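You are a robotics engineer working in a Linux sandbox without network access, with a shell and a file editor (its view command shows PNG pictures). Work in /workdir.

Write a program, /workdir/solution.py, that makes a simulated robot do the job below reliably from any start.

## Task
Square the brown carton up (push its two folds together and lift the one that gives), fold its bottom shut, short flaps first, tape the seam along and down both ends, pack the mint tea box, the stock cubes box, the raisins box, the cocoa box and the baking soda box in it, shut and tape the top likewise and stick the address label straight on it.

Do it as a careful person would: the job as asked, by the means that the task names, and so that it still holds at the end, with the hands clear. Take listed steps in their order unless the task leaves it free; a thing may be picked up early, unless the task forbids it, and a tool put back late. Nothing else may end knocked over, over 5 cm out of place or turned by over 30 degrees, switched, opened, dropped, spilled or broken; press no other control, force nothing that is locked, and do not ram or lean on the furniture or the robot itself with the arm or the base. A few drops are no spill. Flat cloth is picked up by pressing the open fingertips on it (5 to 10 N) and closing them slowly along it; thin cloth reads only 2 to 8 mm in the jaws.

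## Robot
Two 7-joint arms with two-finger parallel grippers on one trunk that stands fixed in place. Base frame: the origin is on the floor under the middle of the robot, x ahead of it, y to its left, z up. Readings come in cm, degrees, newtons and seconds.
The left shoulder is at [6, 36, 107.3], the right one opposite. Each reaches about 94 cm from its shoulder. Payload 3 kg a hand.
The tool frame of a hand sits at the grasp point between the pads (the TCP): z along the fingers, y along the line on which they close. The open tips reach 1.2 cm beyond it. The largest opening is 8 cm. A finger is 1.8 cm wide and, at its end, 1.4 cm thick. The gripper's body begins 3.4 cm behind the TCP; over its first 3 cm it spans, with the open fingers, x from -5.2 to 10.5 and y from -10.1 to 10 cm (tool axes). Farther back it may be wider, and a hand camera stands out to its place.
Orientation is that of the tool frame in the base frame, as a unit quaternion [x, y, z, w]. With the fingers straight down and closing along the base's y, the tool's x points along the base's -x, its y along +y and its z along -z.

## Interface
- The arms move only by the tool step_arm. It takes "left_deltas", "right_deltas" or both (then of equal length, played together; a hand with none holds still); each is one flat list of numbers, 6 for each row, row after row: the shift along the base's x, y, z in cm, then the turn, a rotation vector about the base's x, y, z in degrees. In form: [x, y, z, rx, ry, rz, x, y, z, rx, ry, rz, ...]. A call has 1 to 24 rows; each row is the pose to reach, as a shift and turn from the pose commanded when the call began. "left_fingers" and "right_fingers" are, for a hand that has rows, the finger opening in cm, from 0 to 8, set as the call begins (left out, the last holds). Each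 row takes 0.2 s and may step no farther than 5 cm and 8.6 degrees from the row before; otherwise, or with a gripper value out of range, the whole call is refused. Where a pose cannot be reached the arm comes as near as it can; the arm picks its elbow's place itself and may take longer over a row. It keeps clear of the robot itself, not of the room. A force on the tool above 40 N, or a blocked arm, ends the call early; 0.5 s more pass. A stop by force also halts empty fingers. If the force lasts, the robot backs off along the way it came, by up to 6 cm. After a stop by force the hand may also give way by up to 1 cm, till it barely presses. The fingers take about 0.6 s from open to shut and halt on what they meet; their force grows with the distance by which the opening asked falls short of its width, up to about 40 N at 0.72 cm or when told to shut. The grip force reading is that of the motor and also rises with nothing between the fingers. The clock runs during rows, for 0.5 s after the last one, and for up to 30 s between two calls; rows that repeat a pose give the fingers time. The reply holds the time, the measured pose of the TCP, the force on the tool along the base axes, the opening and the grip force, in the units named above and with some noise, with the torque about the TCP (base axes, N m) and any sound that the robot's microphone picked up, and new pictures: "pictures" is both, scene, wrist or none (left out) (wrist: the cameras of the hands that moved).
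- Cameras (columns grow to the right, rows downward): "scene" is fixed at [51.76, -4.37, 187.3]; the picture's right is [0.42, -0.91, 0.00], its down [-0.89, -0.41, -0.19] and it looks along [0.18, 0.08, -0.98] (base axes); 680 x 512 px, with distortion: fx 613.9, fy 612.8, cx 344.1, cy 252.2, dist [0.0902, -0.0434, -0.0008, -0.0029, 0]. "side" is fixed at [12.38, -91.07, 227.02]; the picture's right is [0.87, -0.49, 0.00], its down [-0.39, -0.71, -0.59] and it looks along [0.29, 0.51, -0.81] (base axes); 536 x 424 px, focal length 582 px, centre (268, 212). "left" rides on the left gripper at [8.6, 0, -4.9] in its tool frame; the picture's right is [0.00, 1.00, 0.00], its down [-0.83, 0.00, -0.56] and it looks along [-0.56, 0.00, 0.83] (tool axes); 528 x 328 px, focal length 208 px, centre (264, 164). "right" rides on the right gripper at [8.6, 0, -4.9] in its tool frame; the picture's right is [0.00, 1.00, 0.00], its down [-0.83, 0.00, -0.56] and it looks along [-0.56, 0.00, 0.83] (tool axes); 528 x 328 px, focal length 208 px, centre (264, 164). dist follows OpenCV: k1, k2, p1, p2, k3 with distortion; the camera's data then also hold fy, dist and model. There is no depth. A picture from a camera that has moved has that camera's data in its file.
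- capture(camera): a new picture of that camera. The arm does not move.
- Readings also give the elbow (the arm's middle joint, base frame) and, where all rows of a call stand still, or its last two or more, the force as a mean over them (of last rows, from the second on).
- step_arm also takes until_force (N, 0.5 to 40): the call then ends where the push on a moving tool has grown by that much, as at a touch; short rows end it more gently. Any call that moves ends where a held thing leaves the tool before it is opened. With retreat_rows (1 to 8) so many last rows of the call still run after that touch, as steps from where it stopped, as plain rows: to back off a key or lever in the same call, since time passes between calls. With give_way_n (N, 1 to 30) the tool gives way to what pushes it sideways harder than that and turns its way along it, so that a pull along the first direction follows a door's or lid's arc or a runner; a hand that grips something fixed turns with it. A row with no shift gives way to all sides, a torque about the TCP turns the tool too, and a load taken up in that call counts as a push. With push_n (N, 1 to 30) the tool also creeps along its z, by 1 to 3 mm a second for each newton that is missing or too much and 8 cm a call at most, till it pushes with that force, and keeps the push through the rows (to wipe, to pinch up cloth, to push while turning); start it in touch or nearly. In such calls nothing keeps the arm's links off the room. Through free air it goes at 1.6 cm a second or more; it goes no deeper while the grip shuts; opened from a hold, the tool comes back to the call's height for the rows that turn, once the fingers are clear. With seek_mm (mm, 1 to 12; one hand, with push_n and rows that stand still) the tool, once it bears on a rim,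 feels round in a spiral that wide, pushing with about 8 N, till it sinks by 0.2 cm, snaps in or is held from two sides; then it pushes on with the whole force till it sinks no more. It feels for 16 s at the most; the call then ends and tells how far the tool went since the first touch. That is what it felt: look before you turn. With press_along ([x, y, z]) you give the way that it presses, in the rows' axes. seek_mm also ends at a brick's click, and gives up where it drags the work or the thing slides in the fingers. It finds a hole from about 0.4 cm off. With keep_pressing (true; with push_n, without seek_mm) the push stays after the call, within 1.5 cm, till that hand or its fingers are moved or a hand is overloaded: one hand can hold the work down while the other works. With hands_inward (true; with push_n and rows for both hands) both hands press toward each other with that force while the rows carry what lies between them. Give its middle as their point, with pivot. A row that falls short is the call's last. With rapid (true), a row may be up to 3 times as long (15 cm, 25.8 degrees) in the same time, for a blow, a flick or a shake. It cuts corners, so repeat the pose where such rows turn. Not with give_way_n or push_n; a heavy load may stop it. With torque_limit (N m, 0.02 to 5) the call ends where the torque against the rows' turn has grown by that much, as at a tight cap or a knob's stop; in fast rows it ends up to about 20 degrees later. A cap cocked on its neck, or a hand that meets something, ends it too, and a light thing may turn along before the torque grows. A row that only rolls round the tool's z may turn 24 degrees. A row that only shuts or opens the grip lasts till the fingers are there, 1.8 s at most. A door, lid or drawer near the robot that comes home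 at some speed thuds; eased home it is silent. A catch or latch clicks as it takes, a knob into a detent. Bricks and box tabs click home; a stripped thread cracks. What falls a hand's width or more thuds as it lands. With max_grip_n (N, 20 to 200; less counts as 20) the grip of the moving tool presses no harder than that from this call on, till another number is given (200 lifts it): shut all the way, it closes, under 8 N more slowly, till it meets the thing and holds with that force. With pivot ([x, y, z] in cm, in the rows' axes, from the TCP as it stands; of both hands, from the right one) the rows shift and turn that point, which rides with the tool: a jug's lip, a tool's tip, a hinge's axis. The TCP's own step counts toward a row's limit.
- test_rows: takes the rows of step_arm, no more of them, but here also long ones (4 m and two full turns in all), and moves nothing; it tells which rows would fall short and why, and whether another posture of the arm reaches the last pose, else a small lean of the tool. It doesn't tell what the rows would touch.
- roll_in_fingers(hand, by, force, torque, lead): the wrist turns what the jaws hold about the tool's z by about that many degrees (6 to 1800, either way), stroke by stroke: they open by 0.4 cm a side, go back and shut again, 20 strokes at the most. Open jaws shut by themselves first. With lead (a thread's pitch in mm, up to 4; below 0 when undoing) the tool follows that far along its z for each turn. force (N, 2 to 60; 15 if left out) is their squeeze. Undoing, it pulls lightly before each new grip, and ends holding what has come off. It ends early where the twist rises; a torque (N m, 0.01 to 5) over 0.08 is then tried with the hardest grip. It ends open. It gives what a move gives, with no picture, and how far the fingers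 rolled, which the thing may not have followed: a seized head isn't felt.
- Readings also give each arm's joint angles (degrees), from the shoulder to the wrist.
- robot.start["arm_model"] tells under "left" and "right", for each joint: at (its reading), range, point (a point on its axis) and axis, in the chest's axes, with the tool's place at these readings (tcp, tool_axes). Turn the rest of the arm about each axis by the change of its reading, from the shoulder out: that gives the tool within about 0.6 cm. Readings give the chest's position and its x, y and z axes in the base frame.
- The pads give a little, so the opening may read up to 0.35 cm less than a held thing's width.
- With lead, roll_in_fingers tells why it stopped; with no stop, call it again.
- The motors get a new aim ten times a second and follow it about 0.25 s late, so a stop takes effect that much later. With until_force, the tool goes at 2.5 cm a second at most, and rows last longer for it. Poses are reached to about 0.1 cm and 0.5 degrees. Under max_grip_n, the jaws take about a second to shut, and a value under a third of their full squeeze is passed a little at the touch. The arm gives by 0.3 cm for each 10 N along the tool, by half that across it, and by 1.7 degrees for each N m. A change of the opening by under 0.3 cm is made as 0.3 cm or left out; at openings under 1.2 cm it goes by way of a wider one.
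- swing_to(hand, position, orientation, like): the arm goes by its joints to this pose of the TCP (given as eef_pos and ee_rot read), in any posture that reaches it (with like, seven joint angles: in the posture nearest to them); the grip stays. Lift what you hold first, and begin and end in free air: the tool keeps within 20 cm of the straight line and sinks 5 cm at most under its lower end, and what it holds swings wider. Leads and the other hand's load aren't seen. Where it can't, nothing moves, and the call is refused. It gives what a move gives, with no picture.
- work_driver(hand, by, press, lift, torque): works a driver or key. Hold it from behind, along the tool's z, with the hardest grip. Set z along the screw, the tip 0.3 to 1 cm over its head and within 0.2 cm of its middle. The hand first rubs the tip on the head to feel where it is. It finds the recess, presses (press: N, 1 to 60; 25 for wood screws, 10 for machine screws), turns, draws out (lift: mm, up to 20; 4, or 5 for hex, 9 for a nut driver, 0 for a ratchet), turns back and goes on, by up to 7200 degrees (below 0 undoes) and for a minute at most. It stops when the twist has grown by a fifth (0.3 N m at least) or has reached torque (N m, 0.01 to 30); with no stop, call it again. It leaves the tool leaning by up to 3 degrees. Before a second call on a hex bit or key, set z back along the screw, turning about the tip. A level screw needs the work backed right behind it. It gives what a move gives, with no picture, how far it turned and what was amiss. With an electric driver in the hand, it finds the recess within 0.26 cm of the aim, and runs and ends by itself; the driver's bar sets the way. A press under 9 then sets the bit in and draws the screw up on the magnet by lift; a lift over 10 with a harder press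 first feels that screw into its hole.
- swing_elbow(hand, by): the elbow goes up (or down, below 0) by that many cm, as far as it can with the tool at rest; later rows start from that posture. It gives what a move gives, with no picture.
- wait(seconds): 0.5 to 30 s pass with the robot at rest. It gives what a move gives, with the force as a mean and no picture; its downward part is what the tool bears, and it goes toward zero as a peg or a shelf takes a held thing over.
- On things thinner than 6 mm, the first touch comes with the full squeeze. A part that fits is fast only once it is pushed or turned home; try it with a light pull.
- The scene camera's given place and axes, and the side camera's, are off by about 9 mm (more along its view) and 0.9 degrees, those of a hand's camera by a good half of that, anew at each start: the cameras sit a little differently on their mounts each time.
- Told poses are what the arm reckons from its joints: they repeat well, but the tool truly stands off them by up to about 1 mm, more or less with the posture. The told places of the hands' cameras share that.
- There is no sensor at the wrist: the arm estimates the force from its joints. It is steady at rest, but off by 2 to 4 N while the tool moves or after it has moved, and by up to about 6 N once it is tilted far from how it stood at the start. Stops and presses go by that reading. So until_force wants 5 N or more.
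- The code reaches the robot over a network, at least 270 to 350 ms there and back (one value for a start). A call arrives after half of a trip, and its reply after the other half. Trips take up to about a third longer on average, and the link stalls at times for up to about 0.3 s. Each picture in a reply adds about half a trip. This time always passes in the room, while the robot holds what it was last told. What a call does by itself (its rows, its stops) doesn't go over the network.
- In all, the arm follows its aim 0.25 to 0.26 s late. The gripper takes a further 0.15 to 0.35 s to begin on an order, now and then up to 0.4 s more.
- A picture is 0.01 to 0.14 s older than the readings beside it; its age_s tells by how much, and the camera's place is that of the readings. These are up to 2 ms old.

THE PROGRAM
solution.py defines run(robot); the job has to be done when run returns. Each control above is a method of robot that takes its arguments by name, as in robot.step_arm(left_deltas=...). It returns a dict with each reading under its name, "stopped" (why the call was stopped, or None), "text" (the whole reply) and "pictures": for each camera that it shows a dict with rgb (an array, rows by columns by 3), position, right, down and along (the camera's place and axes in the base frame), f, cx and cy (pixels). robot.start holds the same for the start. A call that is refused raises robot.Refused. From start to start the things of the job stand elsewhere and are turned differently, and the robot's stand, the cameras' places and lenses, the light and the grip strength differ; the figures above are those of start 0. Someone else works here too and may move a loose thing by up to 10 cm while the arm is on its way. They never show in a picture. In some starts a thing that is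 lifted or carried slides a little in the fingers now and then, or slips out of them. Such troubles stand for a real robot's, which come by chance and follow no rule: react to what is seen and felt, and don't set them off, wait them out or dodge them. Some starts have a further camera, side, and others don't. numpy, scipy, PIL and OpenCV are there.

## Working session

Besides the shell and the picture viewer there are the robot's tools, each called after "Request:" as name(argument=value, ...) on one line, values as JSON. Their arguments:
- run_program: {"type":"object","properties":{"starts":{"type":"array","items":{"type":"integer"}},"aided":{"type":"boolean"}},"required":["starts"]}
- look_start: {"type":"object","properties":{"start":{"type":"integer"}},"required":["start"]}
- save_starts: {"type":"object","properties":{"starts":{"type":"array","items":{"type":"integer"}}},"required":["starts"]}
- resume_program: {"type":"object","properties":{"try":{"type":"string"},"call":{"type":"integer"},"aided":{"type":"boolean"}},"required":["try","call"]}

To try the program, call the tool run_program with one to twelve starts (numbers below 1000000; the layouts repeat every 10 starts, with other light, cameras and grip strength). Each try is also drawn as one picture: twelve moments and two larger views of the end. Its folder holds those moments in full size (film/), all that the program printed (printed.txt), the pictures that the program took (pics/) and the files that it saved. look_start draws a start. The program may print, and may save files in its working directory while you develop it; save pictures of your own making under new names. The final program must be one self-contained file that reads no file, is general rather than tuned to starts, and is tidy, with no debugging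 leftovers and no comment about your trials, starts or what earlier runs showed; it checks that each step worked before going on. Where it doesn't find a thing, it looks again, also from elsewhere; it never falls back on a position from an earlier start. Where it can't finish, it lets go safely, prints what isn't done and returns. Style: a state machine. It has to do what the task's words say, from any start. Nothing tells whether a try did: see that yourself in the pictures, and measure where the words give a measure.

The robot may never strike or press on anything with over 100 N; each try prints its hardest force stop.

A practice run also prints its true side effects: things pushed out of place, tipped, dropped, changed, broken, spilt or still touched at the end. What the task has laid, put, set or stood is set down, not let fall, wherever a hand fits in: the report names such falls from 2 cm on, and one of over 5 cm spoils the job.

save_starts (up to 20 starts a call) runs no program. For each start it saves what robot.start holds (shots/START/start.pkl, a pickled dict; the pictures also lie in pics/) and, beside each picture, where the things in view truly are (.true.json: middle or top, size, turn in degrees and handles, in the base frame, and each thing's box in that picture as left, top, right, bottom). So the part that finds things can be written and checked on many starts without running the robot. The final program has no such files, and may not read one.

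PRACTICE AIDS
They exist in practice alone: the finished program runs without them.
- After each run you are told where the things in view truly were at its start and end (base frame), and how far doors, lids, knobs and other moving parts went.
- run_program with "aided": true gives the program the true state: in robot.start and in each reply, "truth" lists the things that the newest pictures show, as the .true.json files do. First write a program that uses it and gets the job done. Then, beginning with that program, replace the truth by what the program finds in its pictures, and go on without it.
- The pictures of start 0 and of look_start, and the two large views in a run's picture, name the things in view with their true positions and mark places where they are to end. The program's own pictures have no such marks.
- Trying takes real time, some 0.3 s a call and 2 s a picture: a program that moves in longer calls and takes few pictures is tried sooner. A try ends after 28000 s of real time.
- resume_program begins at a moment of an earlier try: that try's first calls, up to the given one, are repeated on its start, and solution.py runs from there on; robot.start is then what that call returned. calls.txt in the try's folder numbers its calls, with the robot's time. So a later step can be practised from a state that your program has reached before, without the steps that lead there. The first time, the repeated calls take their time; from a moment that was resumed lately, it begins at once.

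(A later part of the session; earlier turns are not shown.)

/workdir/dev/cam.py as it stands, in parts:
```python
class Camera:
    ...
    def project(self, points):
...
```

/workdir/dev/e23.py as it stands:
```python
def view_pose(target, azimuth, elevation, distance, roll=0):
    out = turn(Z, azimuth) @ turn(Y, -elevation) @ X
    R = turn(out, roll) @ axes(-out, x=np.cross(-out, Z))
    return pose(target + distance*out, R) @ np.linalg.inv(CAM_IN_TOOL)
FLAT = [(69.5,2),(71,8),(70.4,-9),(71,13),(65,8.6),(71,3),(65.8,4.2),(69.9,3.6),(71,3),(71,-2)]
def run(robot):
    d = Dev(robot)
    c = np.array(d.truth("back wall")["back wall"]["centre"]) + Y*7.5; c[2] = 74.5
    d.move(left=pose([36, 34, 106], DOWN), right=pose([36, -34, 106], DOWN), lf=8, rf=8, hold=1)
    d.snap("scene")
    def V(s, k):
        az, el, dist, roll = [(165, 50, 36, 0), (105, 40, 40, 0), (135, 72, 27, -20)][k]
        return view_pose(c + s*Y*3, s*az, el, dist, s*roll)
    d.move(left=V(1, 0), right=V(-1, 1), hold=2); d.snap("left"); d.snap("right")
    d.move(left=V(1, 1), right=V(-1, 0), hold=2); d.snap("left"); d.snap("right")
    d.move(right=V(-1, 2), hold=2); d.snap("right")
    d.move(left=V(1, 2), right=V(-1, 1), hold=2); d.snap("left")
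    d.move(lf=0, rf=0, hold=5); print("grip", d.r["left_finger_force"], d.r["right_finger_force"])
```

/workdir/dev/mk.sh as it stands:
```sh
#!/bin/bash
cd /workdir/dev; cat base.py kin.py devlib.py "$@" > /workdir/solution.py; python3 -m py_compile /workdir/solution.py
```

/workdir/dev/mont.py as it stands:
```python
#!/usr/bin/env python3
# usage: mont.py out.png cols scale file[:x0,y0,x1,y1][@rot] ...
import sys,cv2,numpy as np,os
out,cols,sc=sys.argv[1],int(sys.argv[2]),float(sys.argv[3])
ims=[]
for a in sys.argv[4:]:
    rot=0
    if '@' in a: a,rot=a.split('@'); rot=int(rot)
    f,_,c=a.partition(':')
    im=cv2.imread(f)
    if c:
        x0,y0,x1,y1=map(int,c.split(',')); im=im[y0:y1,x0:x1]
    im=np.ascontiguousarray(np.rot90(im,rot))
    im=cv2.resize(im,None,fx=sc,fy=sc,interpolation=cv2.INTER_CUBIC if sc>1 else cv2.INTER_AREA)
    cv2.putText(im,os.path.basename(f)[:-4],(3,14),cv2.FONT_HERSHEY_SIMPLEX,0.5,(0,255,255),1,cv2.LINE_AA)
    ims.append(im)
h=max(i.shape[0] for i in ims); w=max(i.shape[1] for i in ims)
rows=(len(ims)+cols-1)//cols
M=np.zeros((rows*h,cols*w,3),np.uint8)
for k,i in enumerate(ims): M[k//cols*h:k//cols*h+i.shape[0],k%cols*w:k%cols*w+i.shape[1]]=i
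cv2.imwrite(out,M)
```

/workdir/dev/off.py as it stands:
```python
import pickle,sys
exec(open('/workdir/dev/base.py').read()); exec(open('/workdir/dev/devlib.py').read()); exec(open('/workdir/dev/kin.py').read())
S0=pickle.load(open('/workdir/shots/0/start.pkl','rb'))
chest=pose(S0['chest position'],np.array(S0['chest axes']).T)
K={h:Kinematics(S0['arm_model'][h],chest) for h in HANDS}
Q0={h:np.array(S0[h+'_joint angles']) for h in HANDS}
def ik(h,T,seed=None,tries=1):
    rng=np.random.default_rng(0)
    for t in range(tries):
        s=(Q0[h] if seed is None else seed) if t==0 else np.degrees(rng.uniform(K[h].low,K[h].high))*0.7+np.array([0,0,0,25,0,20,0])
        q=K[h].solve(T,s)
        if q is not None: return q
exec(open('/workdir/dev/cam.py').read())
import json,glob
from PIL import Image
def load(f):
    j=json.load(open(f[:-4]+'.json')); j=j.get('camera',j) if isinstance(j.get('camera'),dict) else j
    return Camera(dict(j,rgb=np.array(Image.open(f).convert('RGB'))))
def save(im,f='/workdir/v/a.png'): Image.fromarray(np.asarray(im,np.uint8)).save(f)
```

```bash
cd /workdir; python3 dev/mont.py v/a.png 3 1.1 $(ls runs/036_start1/pics/*.png | tail -7)
```

```text
(no output)
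```

View /workdir/v/a.png

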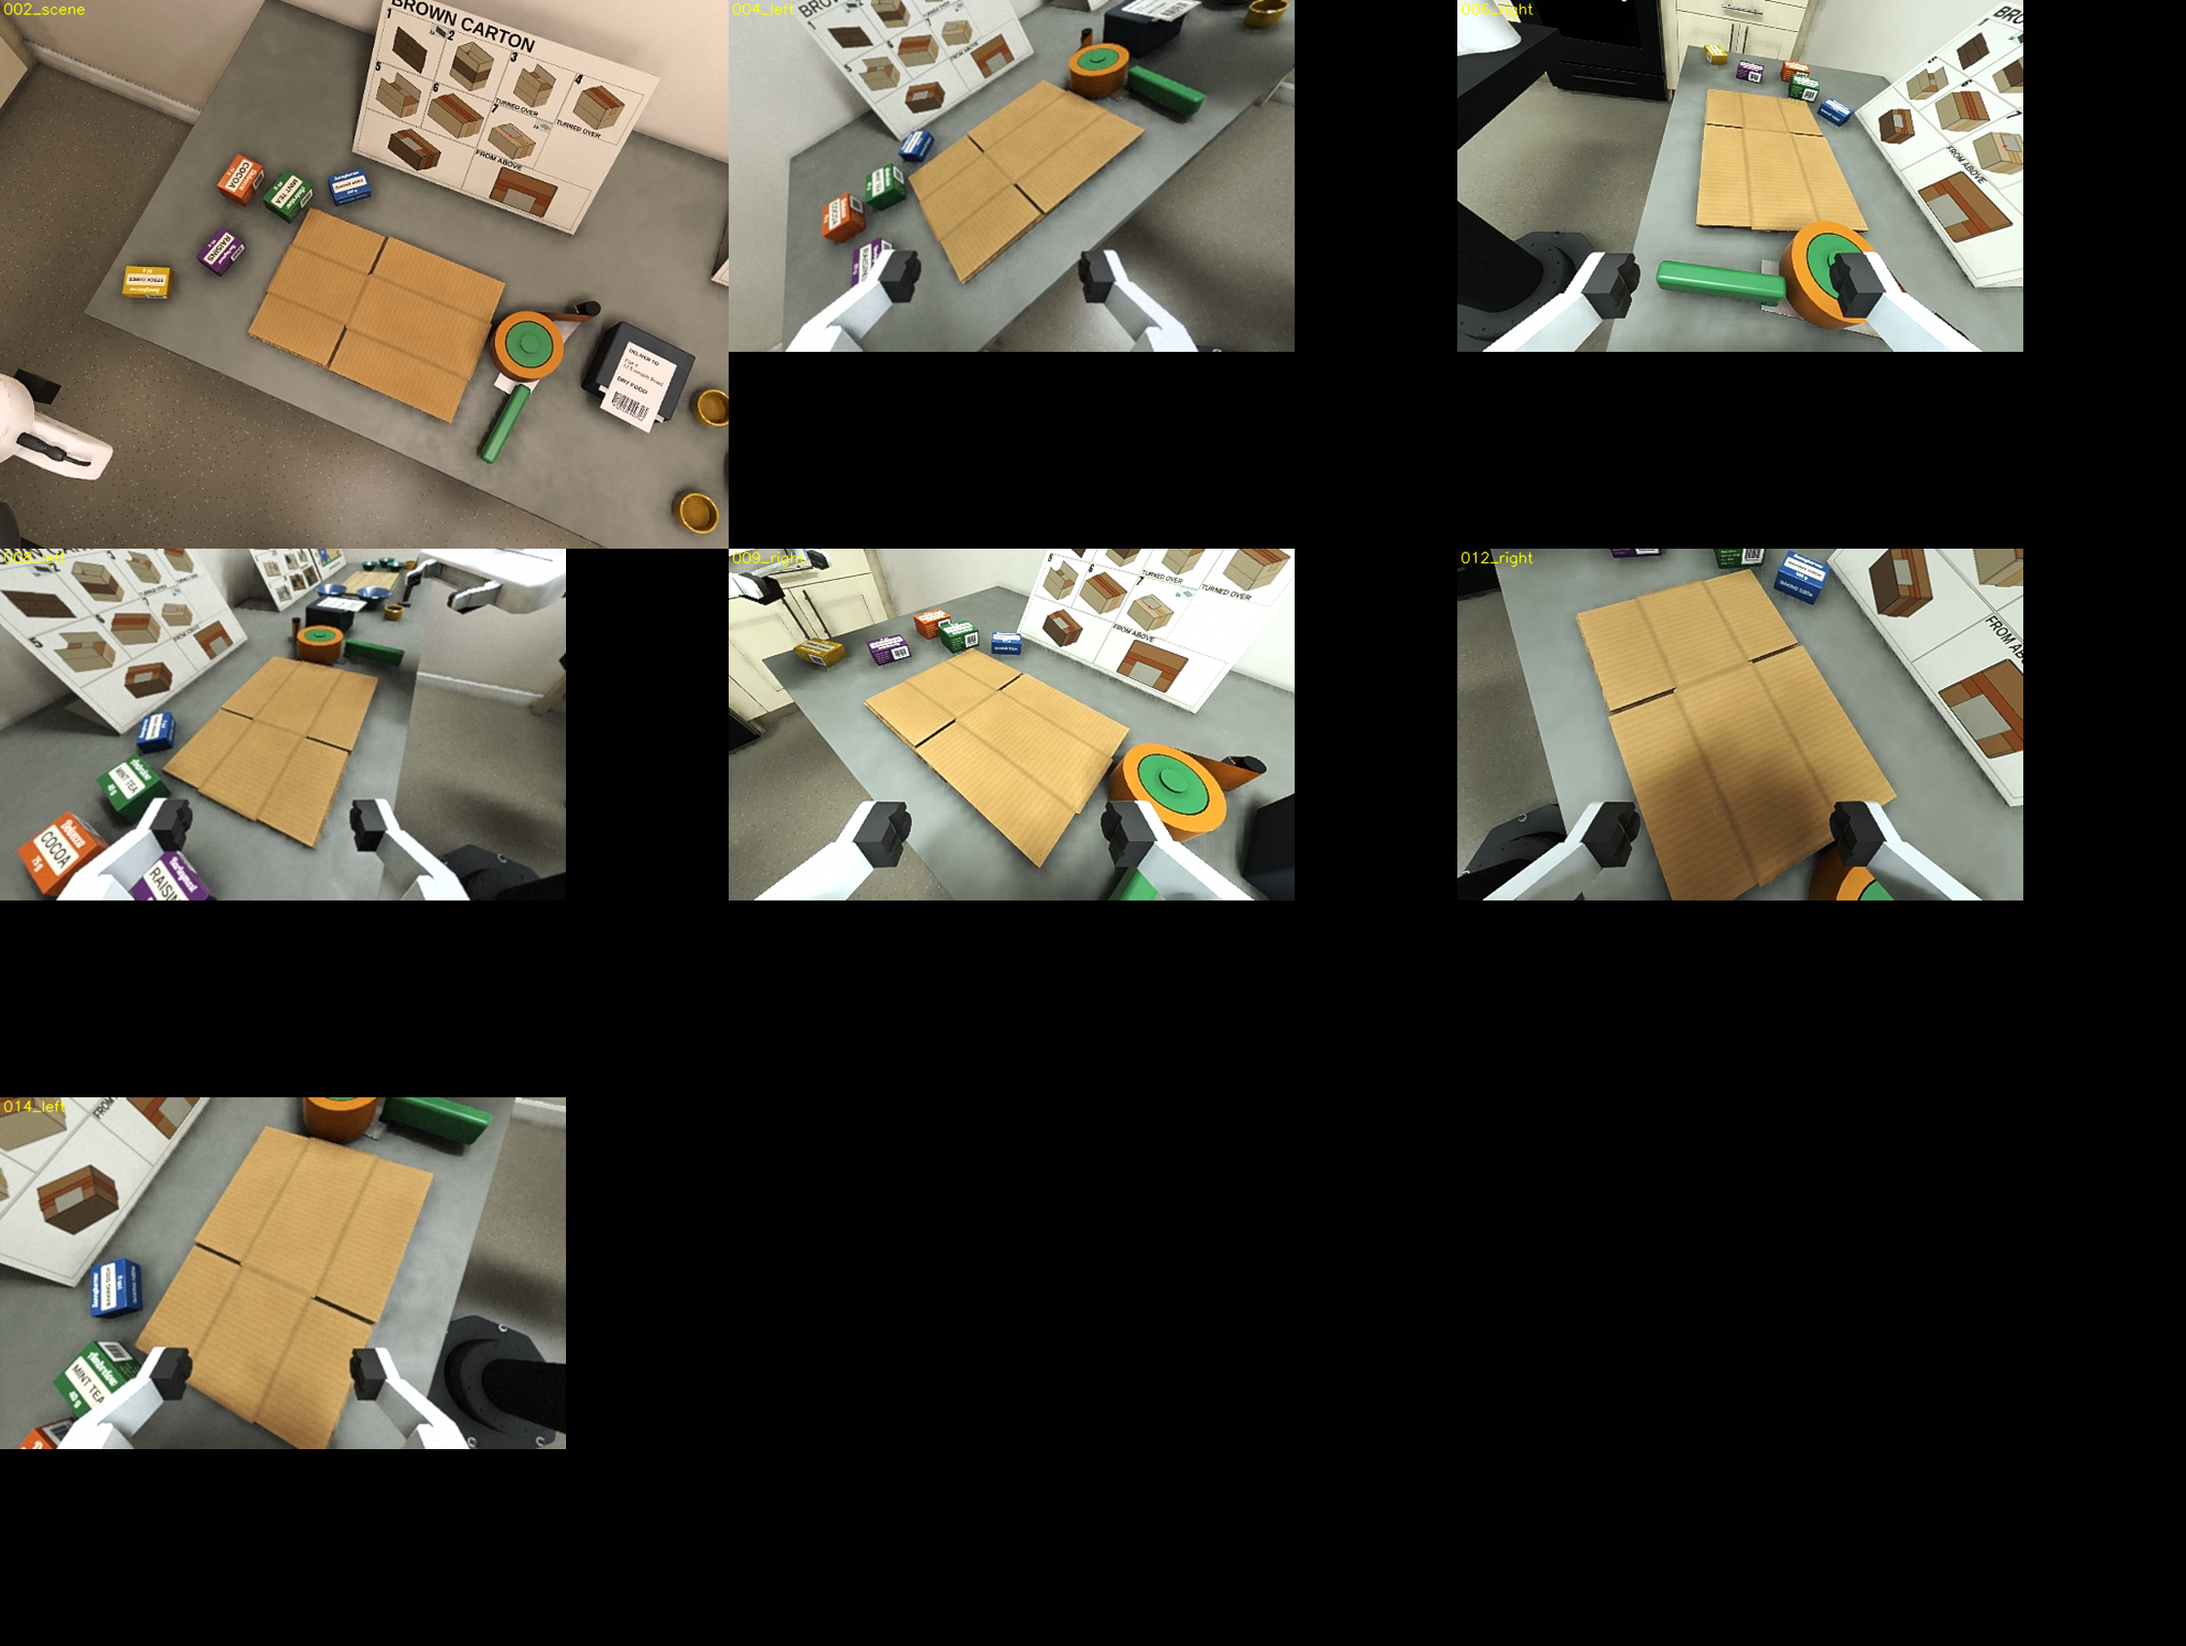

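```bash
cd /workdir/dev; sed -i 's/x=np.cross(-out, Z))/x=np.cross(out, Z))/; s/\[(165, 50, 36, 0), (105, 40, 40, 0), (135, 72, 27, -20)\]/[(170, 50, 36, 0), (95, 36, 38, 0), (135, 78, 27, 0)]/' e23.py; ./mk.sh e23.py
```

```text
(no output)
```

Request:
run_program(starts=[0,2,8], aided=true)

```text
start 0: the program ran to its end; ended at 22 s after 13 calls; force stops 0; side effects: none; picture: runs/037_start0/film.png
truly, at the start (base frame, cm): mint tea box middle [76.3, 29.6, 76.0], turned 160.0 degrees; brown carton inside top [68.2, 10.3, 81.8], turned -103.0 degrees; stock cubes box middle [65.1, 37.7, 75.3], turned 131.0 degrees; raisins box middle [93.8, 38.0, 75.6], turned -46.0 degrees; cocoa box middle [76.9, 38.8, 76.0], turned 24.0 degrees; baking soda box middle [88.9, 29.0, 75.5], turned 17.0 degrees; address label middle [62.3, -39.7, 81.5], turned -101.0 degrees; brown carton back bottom flap middle [60.5, -3.4, 75.1], turned to 0.0 degrees (shut 90.0, open 0.0); brown carton right bottom flap middle [60.1, -6.9, 74.4], turned to -0.0 degrees (shut 90.0, open 0.0); brown carton back wall middle [69.1, -5.4, 75.1], turned to 178.0 degrees (shut 90.0, open 0.0); brown carton front bottom flap middle [63.8, 11.2, 74.2], turned to 0.0 degrees (shut 90.0, open 0.0); brown carton left bottom flap middle [65.0, 14.6, 74.8], turned to 0.0 degrees (shut 90.0, open 0.0); brown carton back top flap middle [77.8, -7.3, 75.1], turned to 0.0 degrees (shut 90.0, open 0.0); brown carton left wall middle [73.3, 12.7, 74.8], turned to 2.0 degrees (shut 90.0, open 0.0); label feeder middle [64.9, -40.1, 77.7], turned -101.0 degrees; green tape gun middle [80.2, -22.5, 76.9], turned -4.0 degrees
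truly, at the end (base frame, cm): mint tea box middle [76.3, 29.6, 76.0], turned 160.0 degrees; brown carton inside top [68.2, 10.3, 81.8], turned -103.0 degrees; stock cubes box middle [65.1, 37.7, 75.3], turned 131.0 degrees; raisins box middle [93.8, 38.0, 75.6], turned -46.0 degrees; cocoa box middle [76.9, 38.8, 76.0], turned 24.0 degrees; baking soda box middle [88.9, 29.0, 75.5], turned 17.0 degrees; address label middle [62.3, -39.7, 81.5], turned -101.0 degrees; brown carton left wall middle [73.3, 12.7, 74.8], turned to 2.0 degrees (shut 90.0, open 0.0); brown carton back wall middle [69.1, -5.4, 75.1], turned to 178.0 degrees (shut 90.0, open 0.0); brown carton front bottom flap middle [63.8, 11.2, 74.2], turned to 0.0 degrees (shut 90.0, open 0.0); brown carton left bottom flap middle [65.0, 14.6, 74.8], turned to 0.0 degrees (shut 90.0, open 0.0); brown carton back bottom flap middle [60.5, -3.4, 75.1], turned to 0.0 degrees (shut 90.0, open 0.0); brown carton front top flap middle [81.2, 7.3, 74.2], turned to 0.0 degrees (shut 90.0, open 0.0); brown carton left top flap middle [81.6, 10.8, 74.8], turned to 0.0 degrees (shut 90.0, open 0.0); brown carton right wall middle [68.4, -8.8, 74.4], turned to 2.0 degrees (shut 90.0, open 0.0); brown carton back top flap middle [77.8, -7.3, 75.1], turned to 0.0 degrees (shut 90.0, open 0.0)
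truly, parts that move: brown carton back bottom flap turns from 90 (shut) to 0 (open) degrees: 0 at the start, 0 to 0 on the way, 0 at the end; brown carton right bottom flap turns from 90 (shut) to 0 (open) degrees: -0 at the start, -0 to -0 on the way, -0 at the end; brown carton back wall turns from 90 (shut) to 0 (open) degrees: 178 at the start, 178 to 178 on the way, 178 at the end; brown carton front bottom flap turns from 90 (shut) to 0 (open) degrees: 0 at the start, 0 to 0 on the way, 0 at the end; brown carton left bottom flap turns from 90 (shut) to 0 (open) degrees: 0 at the start, 0 to 0 on the way, 0 at the end; brown carton back top flap turns from 90 (shut) to 0 (open) degrees: 0 at the start, 0 to 0 on the way, 0 at the end; brown carton left wall turns from 90 (shut) to 0 (open) degrees: 2 at the start, 2 to 2 on the way, 2 at the end; brown carton front top flap turns from 90 (shut) to 0 (open) degrees: 0 at the start, 0 to 0 on the way, 0 at the end
[None] #9 t=14.3 | r p=[69.07 -0.66 93.18] e=0.39,1.1 F=[ 0.  -1.5 -0.4] o=7.99
    right hand out of reach, approached as far as the arm can: row 6 (row 6: the arm is stretched; short by 0.4 cm and 1.0 degrees)
grip 30.7 31.0

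start 2: the program ran to its end; ended at 20 s after 13 calls; force stops 0; side effects: none; picture: runs/037_start2/film.png
truly, at the start (base frame, cm): brown carton middle [67.9, -2.0, 74.2], turned -70.0 degrees; mint tea box middle [75.6, 26.7, 76.0], turned -86.0 degrees; brown carton inside top [63.7, -3.5, 81.8], turned -70.0 degrees; stock cubes box middle [63.5, 16.4, 75.3], turned -5.0 degrees; raisins box middle [65.0, 30.9, 75.6], turned 44.0 degrees; cocoa box middle [92.5, 30.8, 76.0], turned 11.0 degrees; baking soda box middle [88.5, 19.9, 75.5], turned 106.0 degrees; address label middle [65.4, -49.0, 81.5], turned -90.0 degrees; brown carton back bottom flap middle [64.6, -19.1, 75.1], turned to 0.0 degrees (shut 90.0, open 0.0); brown carton back wall middle [73.0, -16.1, 75.1], turned to 178.0 degrees (shut 90.0, open 0.0); brown carton front bottom flap middle [59.5, -5.0, 74.2], turned to 0.0 degrees (shut 90.0, open 0.0); brown carton left bottom flap middle [58.7, -1.6, 74.8], turned to 0.0 degrees (shut 90.0, open 0.0); green tape gun middle [78.1, -33.3, 76.9], turned -2.0 degrees; label feeder middle [68.0, -49.0, 77.7], turned -90.0 degrees; brown carton left wall middle [66.7, 1.3, 74.8], turned to 2.0 degrees (shut 90.0, open 0.0); brown carton back top flap middle [81.3, -13.0, 75.1], turned to 0.0 degrees (shut 90.0, open 0.0)
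truly, at the end (base frame, cm): brown carton middle [67.9, -2.0, 74.2], turned -70.0 degrees; mint tea box middle [75.6, 26.7, 76.0], turned -86.0 degrees; brown carton inside top [63.7, -3.5, 81.8], turned -70.0 degrees; stock cubes box middle [63.5, 16.4, 75.3], turned -5.0 degrees; raisins box middle [65.0, 30.9, 75.6], turned 44.0 degrees; cocoa box middle [92.5, 30.8, 76.0], turned 11.0 degrees; baking soda box middle [88.5, 19.9, 75.5], turned 106.0 degrees; address label middle [65.4, -49.0, 81.5], turned -90.0 degrees; brown carton left top flap middle [74.7, 4.2, 74.8], turned to 0.0 degrees (shut 90.0, open 0.0); brown carton left wall middle [66.7, 1.3, 74.8], turned to 2.0 degrees (shut 90.0, open 0.0); brown carton front top flap middle [76.2, 1.1, 74.2], turned to 0.0 degrees (shut 90.0, open 0.0); green tape gun middle [78.1, -33.3, 76.9], turned -2.0 degrees; brown carton right bottom flap middle [66.2, -22.3, 74.4], turned to -0.0 degrees (shut 90.0, open 0.0); brown carton right wall middle [74.2, -19.4, 74.4], turned to 2.0 degrees (shut 90.0, open 0.0); brown carton back bottom flap middle [64.6, -19.1, 75.1], turned to 0.0 degrees (shut 90.0, open 0.0); brown carton back wall middle [73.0, -16.1, 75.1], turned to 178.0 degrees (shut 90.0, open 0.0)
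truly, parts that move: brown carton back bottom flap turns from 90 (shut) to 0 (open) degrees: 0 at the start, 0 to 0 on the way, 0 at the end; brown carton back wall turns from 90 (shut) to 0 (open) degrees: 178 at the start, 178 to 178 on the way, 178 at the end; brown carton front bottom flap turns from 90 (shut) to 0 (open) degrees: 0 at the start, 0 to 0 on the way, 0 at the end; brown carton left bottom flap turns from 90 (shut) to 0 (open) degrees: 0 at the start, 0 to 0 on the way, 0 at the end; brown carton left wall turns from 90 (shut) to 0 (open) degrees: 2 at the start, 2 to 2 on the way, 2 at the end; brown carton back top flap turns from 90 (shut) to 0 (open) degrees: 0 at the start, 0 to 0 on the way, 0 at the end; brown carton left top flap turns from 90 (shut) to 0 (open) degrees: 0 at the start, 0 to 0 on the way, 0 at the end; brown carton right bottom flap turns from 90 (shut) to 0 (open) degrees: -0 at the start, -0 to -0 on the way, -0 at the end
[None] #11 t=16.8 | l p=[72.65 -0.4  93.62] e=5.61,15.1 F=[ 0.8 -1.6  0.7] o=8.0 | r p=[ 71.67 -27.26  94.67] e=5.30,14.4 F=[ 0.3  1.7 -0.3] o=8.0
    left hand out of reach, approached as far as the arm can: row 6 (row 6: the arm is stretched; short by 0.3 cm and 1.0 degrees)
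grip 30.4 30.5

start 8: the program ran to its end; ended at 21 s after 13 calls; force stops 0; side effects: none; picture: runs/037_start8/film.png
truly, at the start (base frame, cm): brown carton middle [71.0, 10.5, 74.2], turned -90.0 degrees; mint tea box middle [67.2, 27.9, 76.0], turned 135.0 degrees; brown carton inside top [66.6, 10.5, 81.8], turned -90.0 degrees; stock cubes box middle [90.6, 25.7, 75.3], turned 81.0 degrees; raisins box middle [58.2, 30.1, 75.6], turned -82.0 degrees; cocoa box middle [71.9, 39.6, 76.0], turned -143.0 degrees; baking soda box middle [55.1, 16.6, 75.5], turned 72.0 degrees; address label middle [66.9, -38.9, 81.5], turned -106.0 degrees; brown carton right bottom flap middle [62.5, -8.0, 74.4], turned to -0.0 degrees (shut 90.0, open 0.0); brown carton back bottom flap middle [62.1, -4.5, 75.1], turned to 0.0 degrees (shut 90.0, open 0.0); brown carton back wall middle [71.0, -4.5, 75.1], turned to 178.0 degrees (shut 90.0, open 0.0); green tape gun middle [77.3, -21.5, 76.9], turned -2.0 degrees; label feeder middle [69.4, -39.7, 77.7], turned -106.0 degrees; brown carton front bottom flap middle [62.1, 10.5, 74.2], turned to 0.0 degrees (shut 90.0, open 0.0); brown carton back top flap middle [79.9, -4.5, 75.1], turned to 0.0 degrees (shut 90.0, open 0.0); brown carton left bottom flap middle [62.5, 14.0, 74.8], turned to 0.0 degrees (shut 90.0, open 0.0)
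truly, at the end (base frame, cm): brown carton middle [71.0, 10.5, 74.2], turned -90.0 degrees; mint tea box middle [67.2, 27.9, 76.0], turned 135.0 degrees; brown carton inside top [66.6, 10.5, 81.8], turned -90.0 degrees; stock cubes box middle [90.6, 25.7, 75.3], turned 81.0 degrees; raisins box middle [58.2, 30.1, 75.6], turned -82.0 degrees; cocoa box middle [71.9, 39.6, 76.0], turned -143.0 degrees; baking soda box middle [55.1, 16.6, 75.5], turned 72.0 degrees; address label middle [66.9, -38.9, 81.5], turned -106.0 degrees; brown carton left wall middle [71.0, 14.0, 74.8], turned to 2.0 degrees (shut 90.0, open 0.0); brown carton back wall middle [71.0, -4.5, 75.1], turned to 178.0 degrees (shut 90.0, open 0.0); green tape gun middle [77.3, -21.5, 76.9], turned -2.0 degrees; brown carton front top flap middle [79.9, 10.5, 74.2], turned to 0.0 degrees (shut 90.0, open 0.0); brown carton front bottom flap middle [62.1, 10.5, 74.2], turned to 0.0 degrees (shut 90.0, open 0.0); brown carton left top flap middle [79.5, 14.0, 74.8], turned to 0.0 degrees (shut 90.0, open 0.0); brown carton left bottom flap middle [62.5, 14.0, 74.8], turned to 0.0 degrees (shut 90.0, open 0.0); brown carton back top flap middle [79.9, -4.5, 75.1], turned to 0.0 degrees (shut 90.0, open 0.0)
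truly, parts that move: brown carton right bottom flap turns from 90 (shut) to 0 (open) degrees: -0 at the start, -0 to -0 on the way, -0 at the end; brown carton back bottom flap turns from 90 (shut) to 0 (open) degrees: 0 at the start, 0 to 0 on the way, 0 at the end; brown carton back wall turns from 90 (shut) to 0 (open) degrees: 178 at the start, 178 to 178 on the way, 178 at the end; brown carton front bottom flap turns from 90 (shut) to 0 (open) degrees: 0 at the start, 0 to 0 on the way, 0 at the end; brown carton back top flap turns from 90 (shut) to 0 (open) degrees: 0 at the start, 0 to 0 on the way, 0 at the end; brown carton left bottom flap turns from 90 (shut) to 0 (open) degrees: 0 at the start, 0 to 0 on the way, 0 at the end; brown carton left wall turns from 90 (shut) to 0 (open) degrees: 2 at the start, 2 to 2 on the way, 2 at the end; brown carton right wall turns from 90 (shut) to 0 (open) degrees: 2 at the start, 2 to 2 on the way, 2 at the end
[None] #9 t=13.8 | r p=[69.56 -0.03 93.6 ] e=1.88,4.8 F=[-0.8 -0.7 -0.8] o=8.02
    right hand out of reach, approached as far as the arm can: row 6 (row 6: the arm is stretched; short by 1.9 cm and 5.0 degrees)
grip 22.8 22.4
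```

```bash
cd /workdir; python3 dev/mont.py v/a.png 3 1.0 $(ls runs/037_start2/pics/*[t].png | tail -6)
```

```text
(no output)
```

View /workdir/v/a.png

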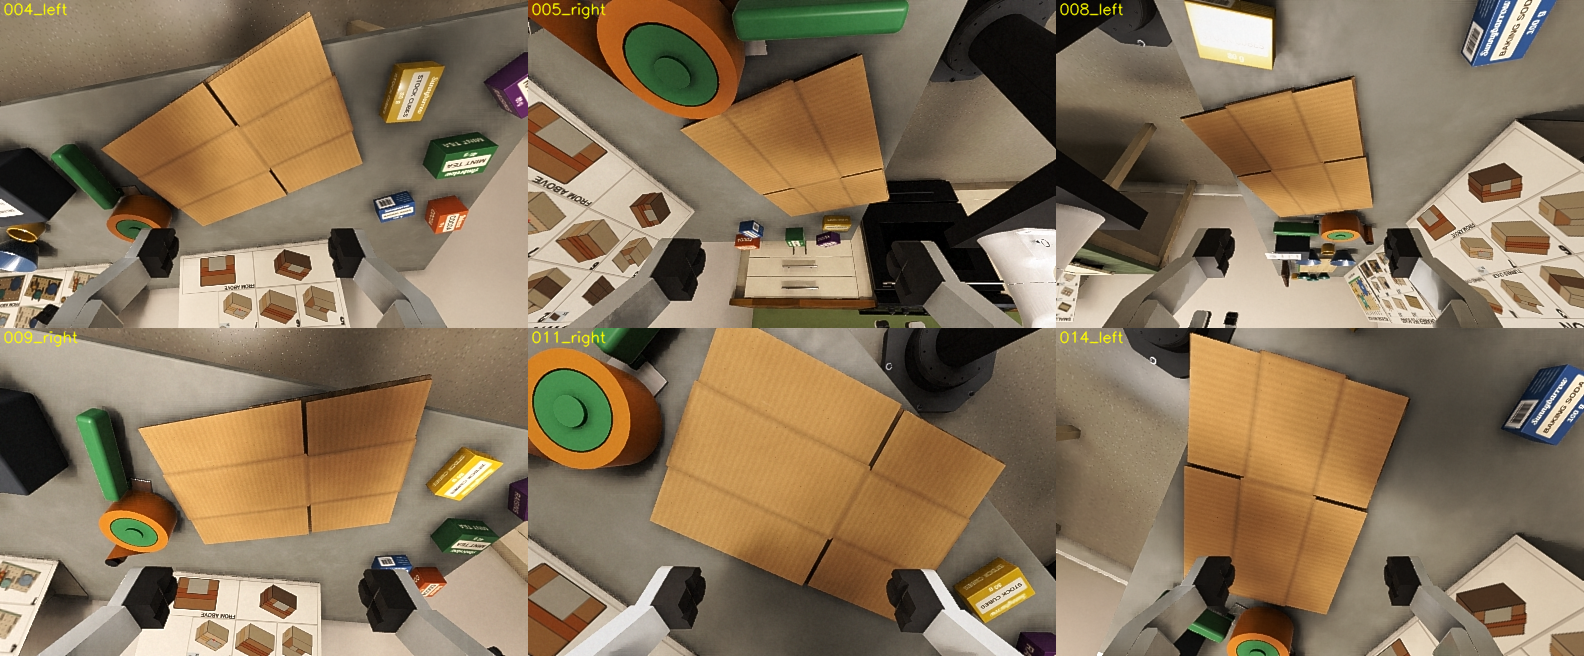

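```bash
cd /workdir/dev; cat > t.py <<'E'
exec(open('off.py').read())
def balance(rgb):
    p=rgb[::4,::4].reshape(-1,3).astype(np.float32); p=p[(p.min(1)>35)&(p.max(1)<235)]
    c=np.log(p/p[:,1:2]); m=np.zeros(3)
    for w in (0.4,0.3,0.2,0.15,0.1): m=np.median(c[np.abs(c-m).max(1)<w],axis=0)
    return rgb/np.exp(m-m.mean()).astype(np.float32)
def hs(p):
    u=p[...,0]-(p[...,1]+p[...,2])/2; v=(p[...,1]-p[...,2])*0.866
    return np.degrees(np.arctan2(v,u)), np.hypot(u,v)/(p.mean(-1)+20)
R={}
for s in range(20):
  for camn in ('scene','left','right'):
    f=glob.glob(f'../shots/{s}/pics/*{camn}.png')[0]; c=load(f); w=balance(c.rgb)
    H,S=hs(w)
    for t in json.load(open(f[:-4]+'.true.json'))['things']:
        n=t['name']
        if n.endswith('box') or n in('green tape gun','brown carton back wall','yellow ramekin'):
            l,tp,r,b=[int(v) for v in t['box']]
            h,sa=H[max(tp,0):b,max(l,0):r],S[max(tp,0):b,max(l,0):r]; m=sa>0.3
            if m.sum()<150: continue
            if 'gun' in n:
                for nn,mm in(('roll',m&(h<70)),('handle',m&(h>70))):
                    if mm.sum()>50: R.setdefault(nn,[]).append((np.median(h[mm]),np.median(sa[mm])))
            else: R.setdefault(n,[]).append((np.median(h[m]),np.median(sa[m])))
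    if camn=='scene':
        p=c.project([[x,y,74] for x in (60,70,80,90) for y in range(-30,40,5)]).astype(int); p=p[(p[:,0]<680)&(p[:,1]<512)&(p.min(1)>0)]
        R.setdefault('table',[]).append((np.median(w[p[:,1],p[:,0]].mean(1)),np.percentile(S[p[:,1],p[:,0]],25)))
for n,v in R.items():
    v=np.array(v); print(n,len(v),np.percentile(v[:,0],[0,10,50,90,100]).round(),np.percentile(v[:,1],[0,10,50,90,100]).round(2))
print(json.load(open(glob.glob('../shots/1/pics/*scene.true.json')[0]))['things'][:2])
E
python3 t.py
```

```text
Traceback (most recent call last):
  File "/workdir/dev/t.py", line 18, in <module>
    l,tp,r,b=[int(v) for v in t['box']]
                              ~^^^^^^^
KeyError: 'box'
```

```bash
cd /workdir/dev; python3 -c "
import json,glob
for t in json.load(open(glob.glob('../shots/1/pics/*scene.true.json')[0]))['things']:
    if t['name'] in ('mint tea box','green tape gun','brown carton left wall','address label','brown carton back bottom flap'): print(t)"
```

```text
{'name': 'mint tea box', 'centre': [83.2, 30.3, 76.0], 'size': [7.0, 5.5, 4.0], 'yaw': 168.0, 'tilt': 0, 'foot_top_z': [74.0, 78.0], 'box': [245, 158, 293, 209]}
{'name': 'address label', 'centre': [74.1, -33.5, 81.5], 'size': [7.6, 11.4, 0.0], 'yaw': -95.0, 'tilt': 0, 'foot_top_z': [81.4, 81.6], 'box': [567, 318, 632, 405]}
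{'name': 'brown carton back bottom flap', 'centre': [62.1, 0.5, 75.1], 'handles': [[59.1, -3.1, 75.1]], 'moves': 'turns', 'axis': [0.0, -1.0, 0.0], 'pivot': [65.9, 0.5, 75.1], 'now': 0.0, 'shut_open': [90.0, 0.0], 'box': [307, 307, 437, 377]}
{'name': 'green tape gun', 'centre': [70.5, -17.2, 76.9], 'size': [30.7, 12.5, 5.8], 'yaw': -7.0, 'tilt': 0, 'foot_top_z': [74.0, 79.8], 'handles': [[61.0, -17.7, 76.9]], 'box': [447, 281, 562, 429]}
{'name': 'brown carton left wall', 'centre': [71.0, 19.0, 74.8], 'moves': 'turns', 'axis': [-1.0, 0.0, 0.0], 'pivot': [71.0, 11.5, 74.9], 'now': 2.0, 'shut_open': [90.0, 0.0], 'box': [248, 227, 344, 303]}
```

```bash
cd /workdir/dev; sed -i "s/        if n.endswith('box') or/        if 'box' not in t: continue\n        if n.endswith('box') or/; \$d" t.py; python3 t.py
```

```text
mint tea box 58 [122. 127. 134. 137. 139.] [0.34 0.39 0.42 0.46 0.49]
stock cubes box 49 [42. 46. 49. 53. 62.] [0.5  0.58 0.64 0.75 0.89]
raisins box 55 [-86. -82. -77. -72. -68.] [0.37 0.4  0.43 0.47 0.5 ]
cocoa box 57 [15. 16. 17. 18. 19.] [0.5  0.69 0.79 0.92 1.04]
baking soda box 58 [-141. -139. -138. -137. -137.] [0.42 0.51 0.58 0.65 0.72]
brown carton back wall 57 [27. 29. 36. 38. 39.] [0.41 0.43 0.5  0.55 0.59]
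roll 35 [26. 26. 29. 32. 37.] [0.5  0.54 0.78 0.9  0.93]
handle 32 [135. 136. 139. 140. 143.] [0.43 0.46 0.52 0.55 0.57]
table 20 [ 75.  82. 109. 117. 119.] [0.01 0.01 0.02 0.03 0.04]
```

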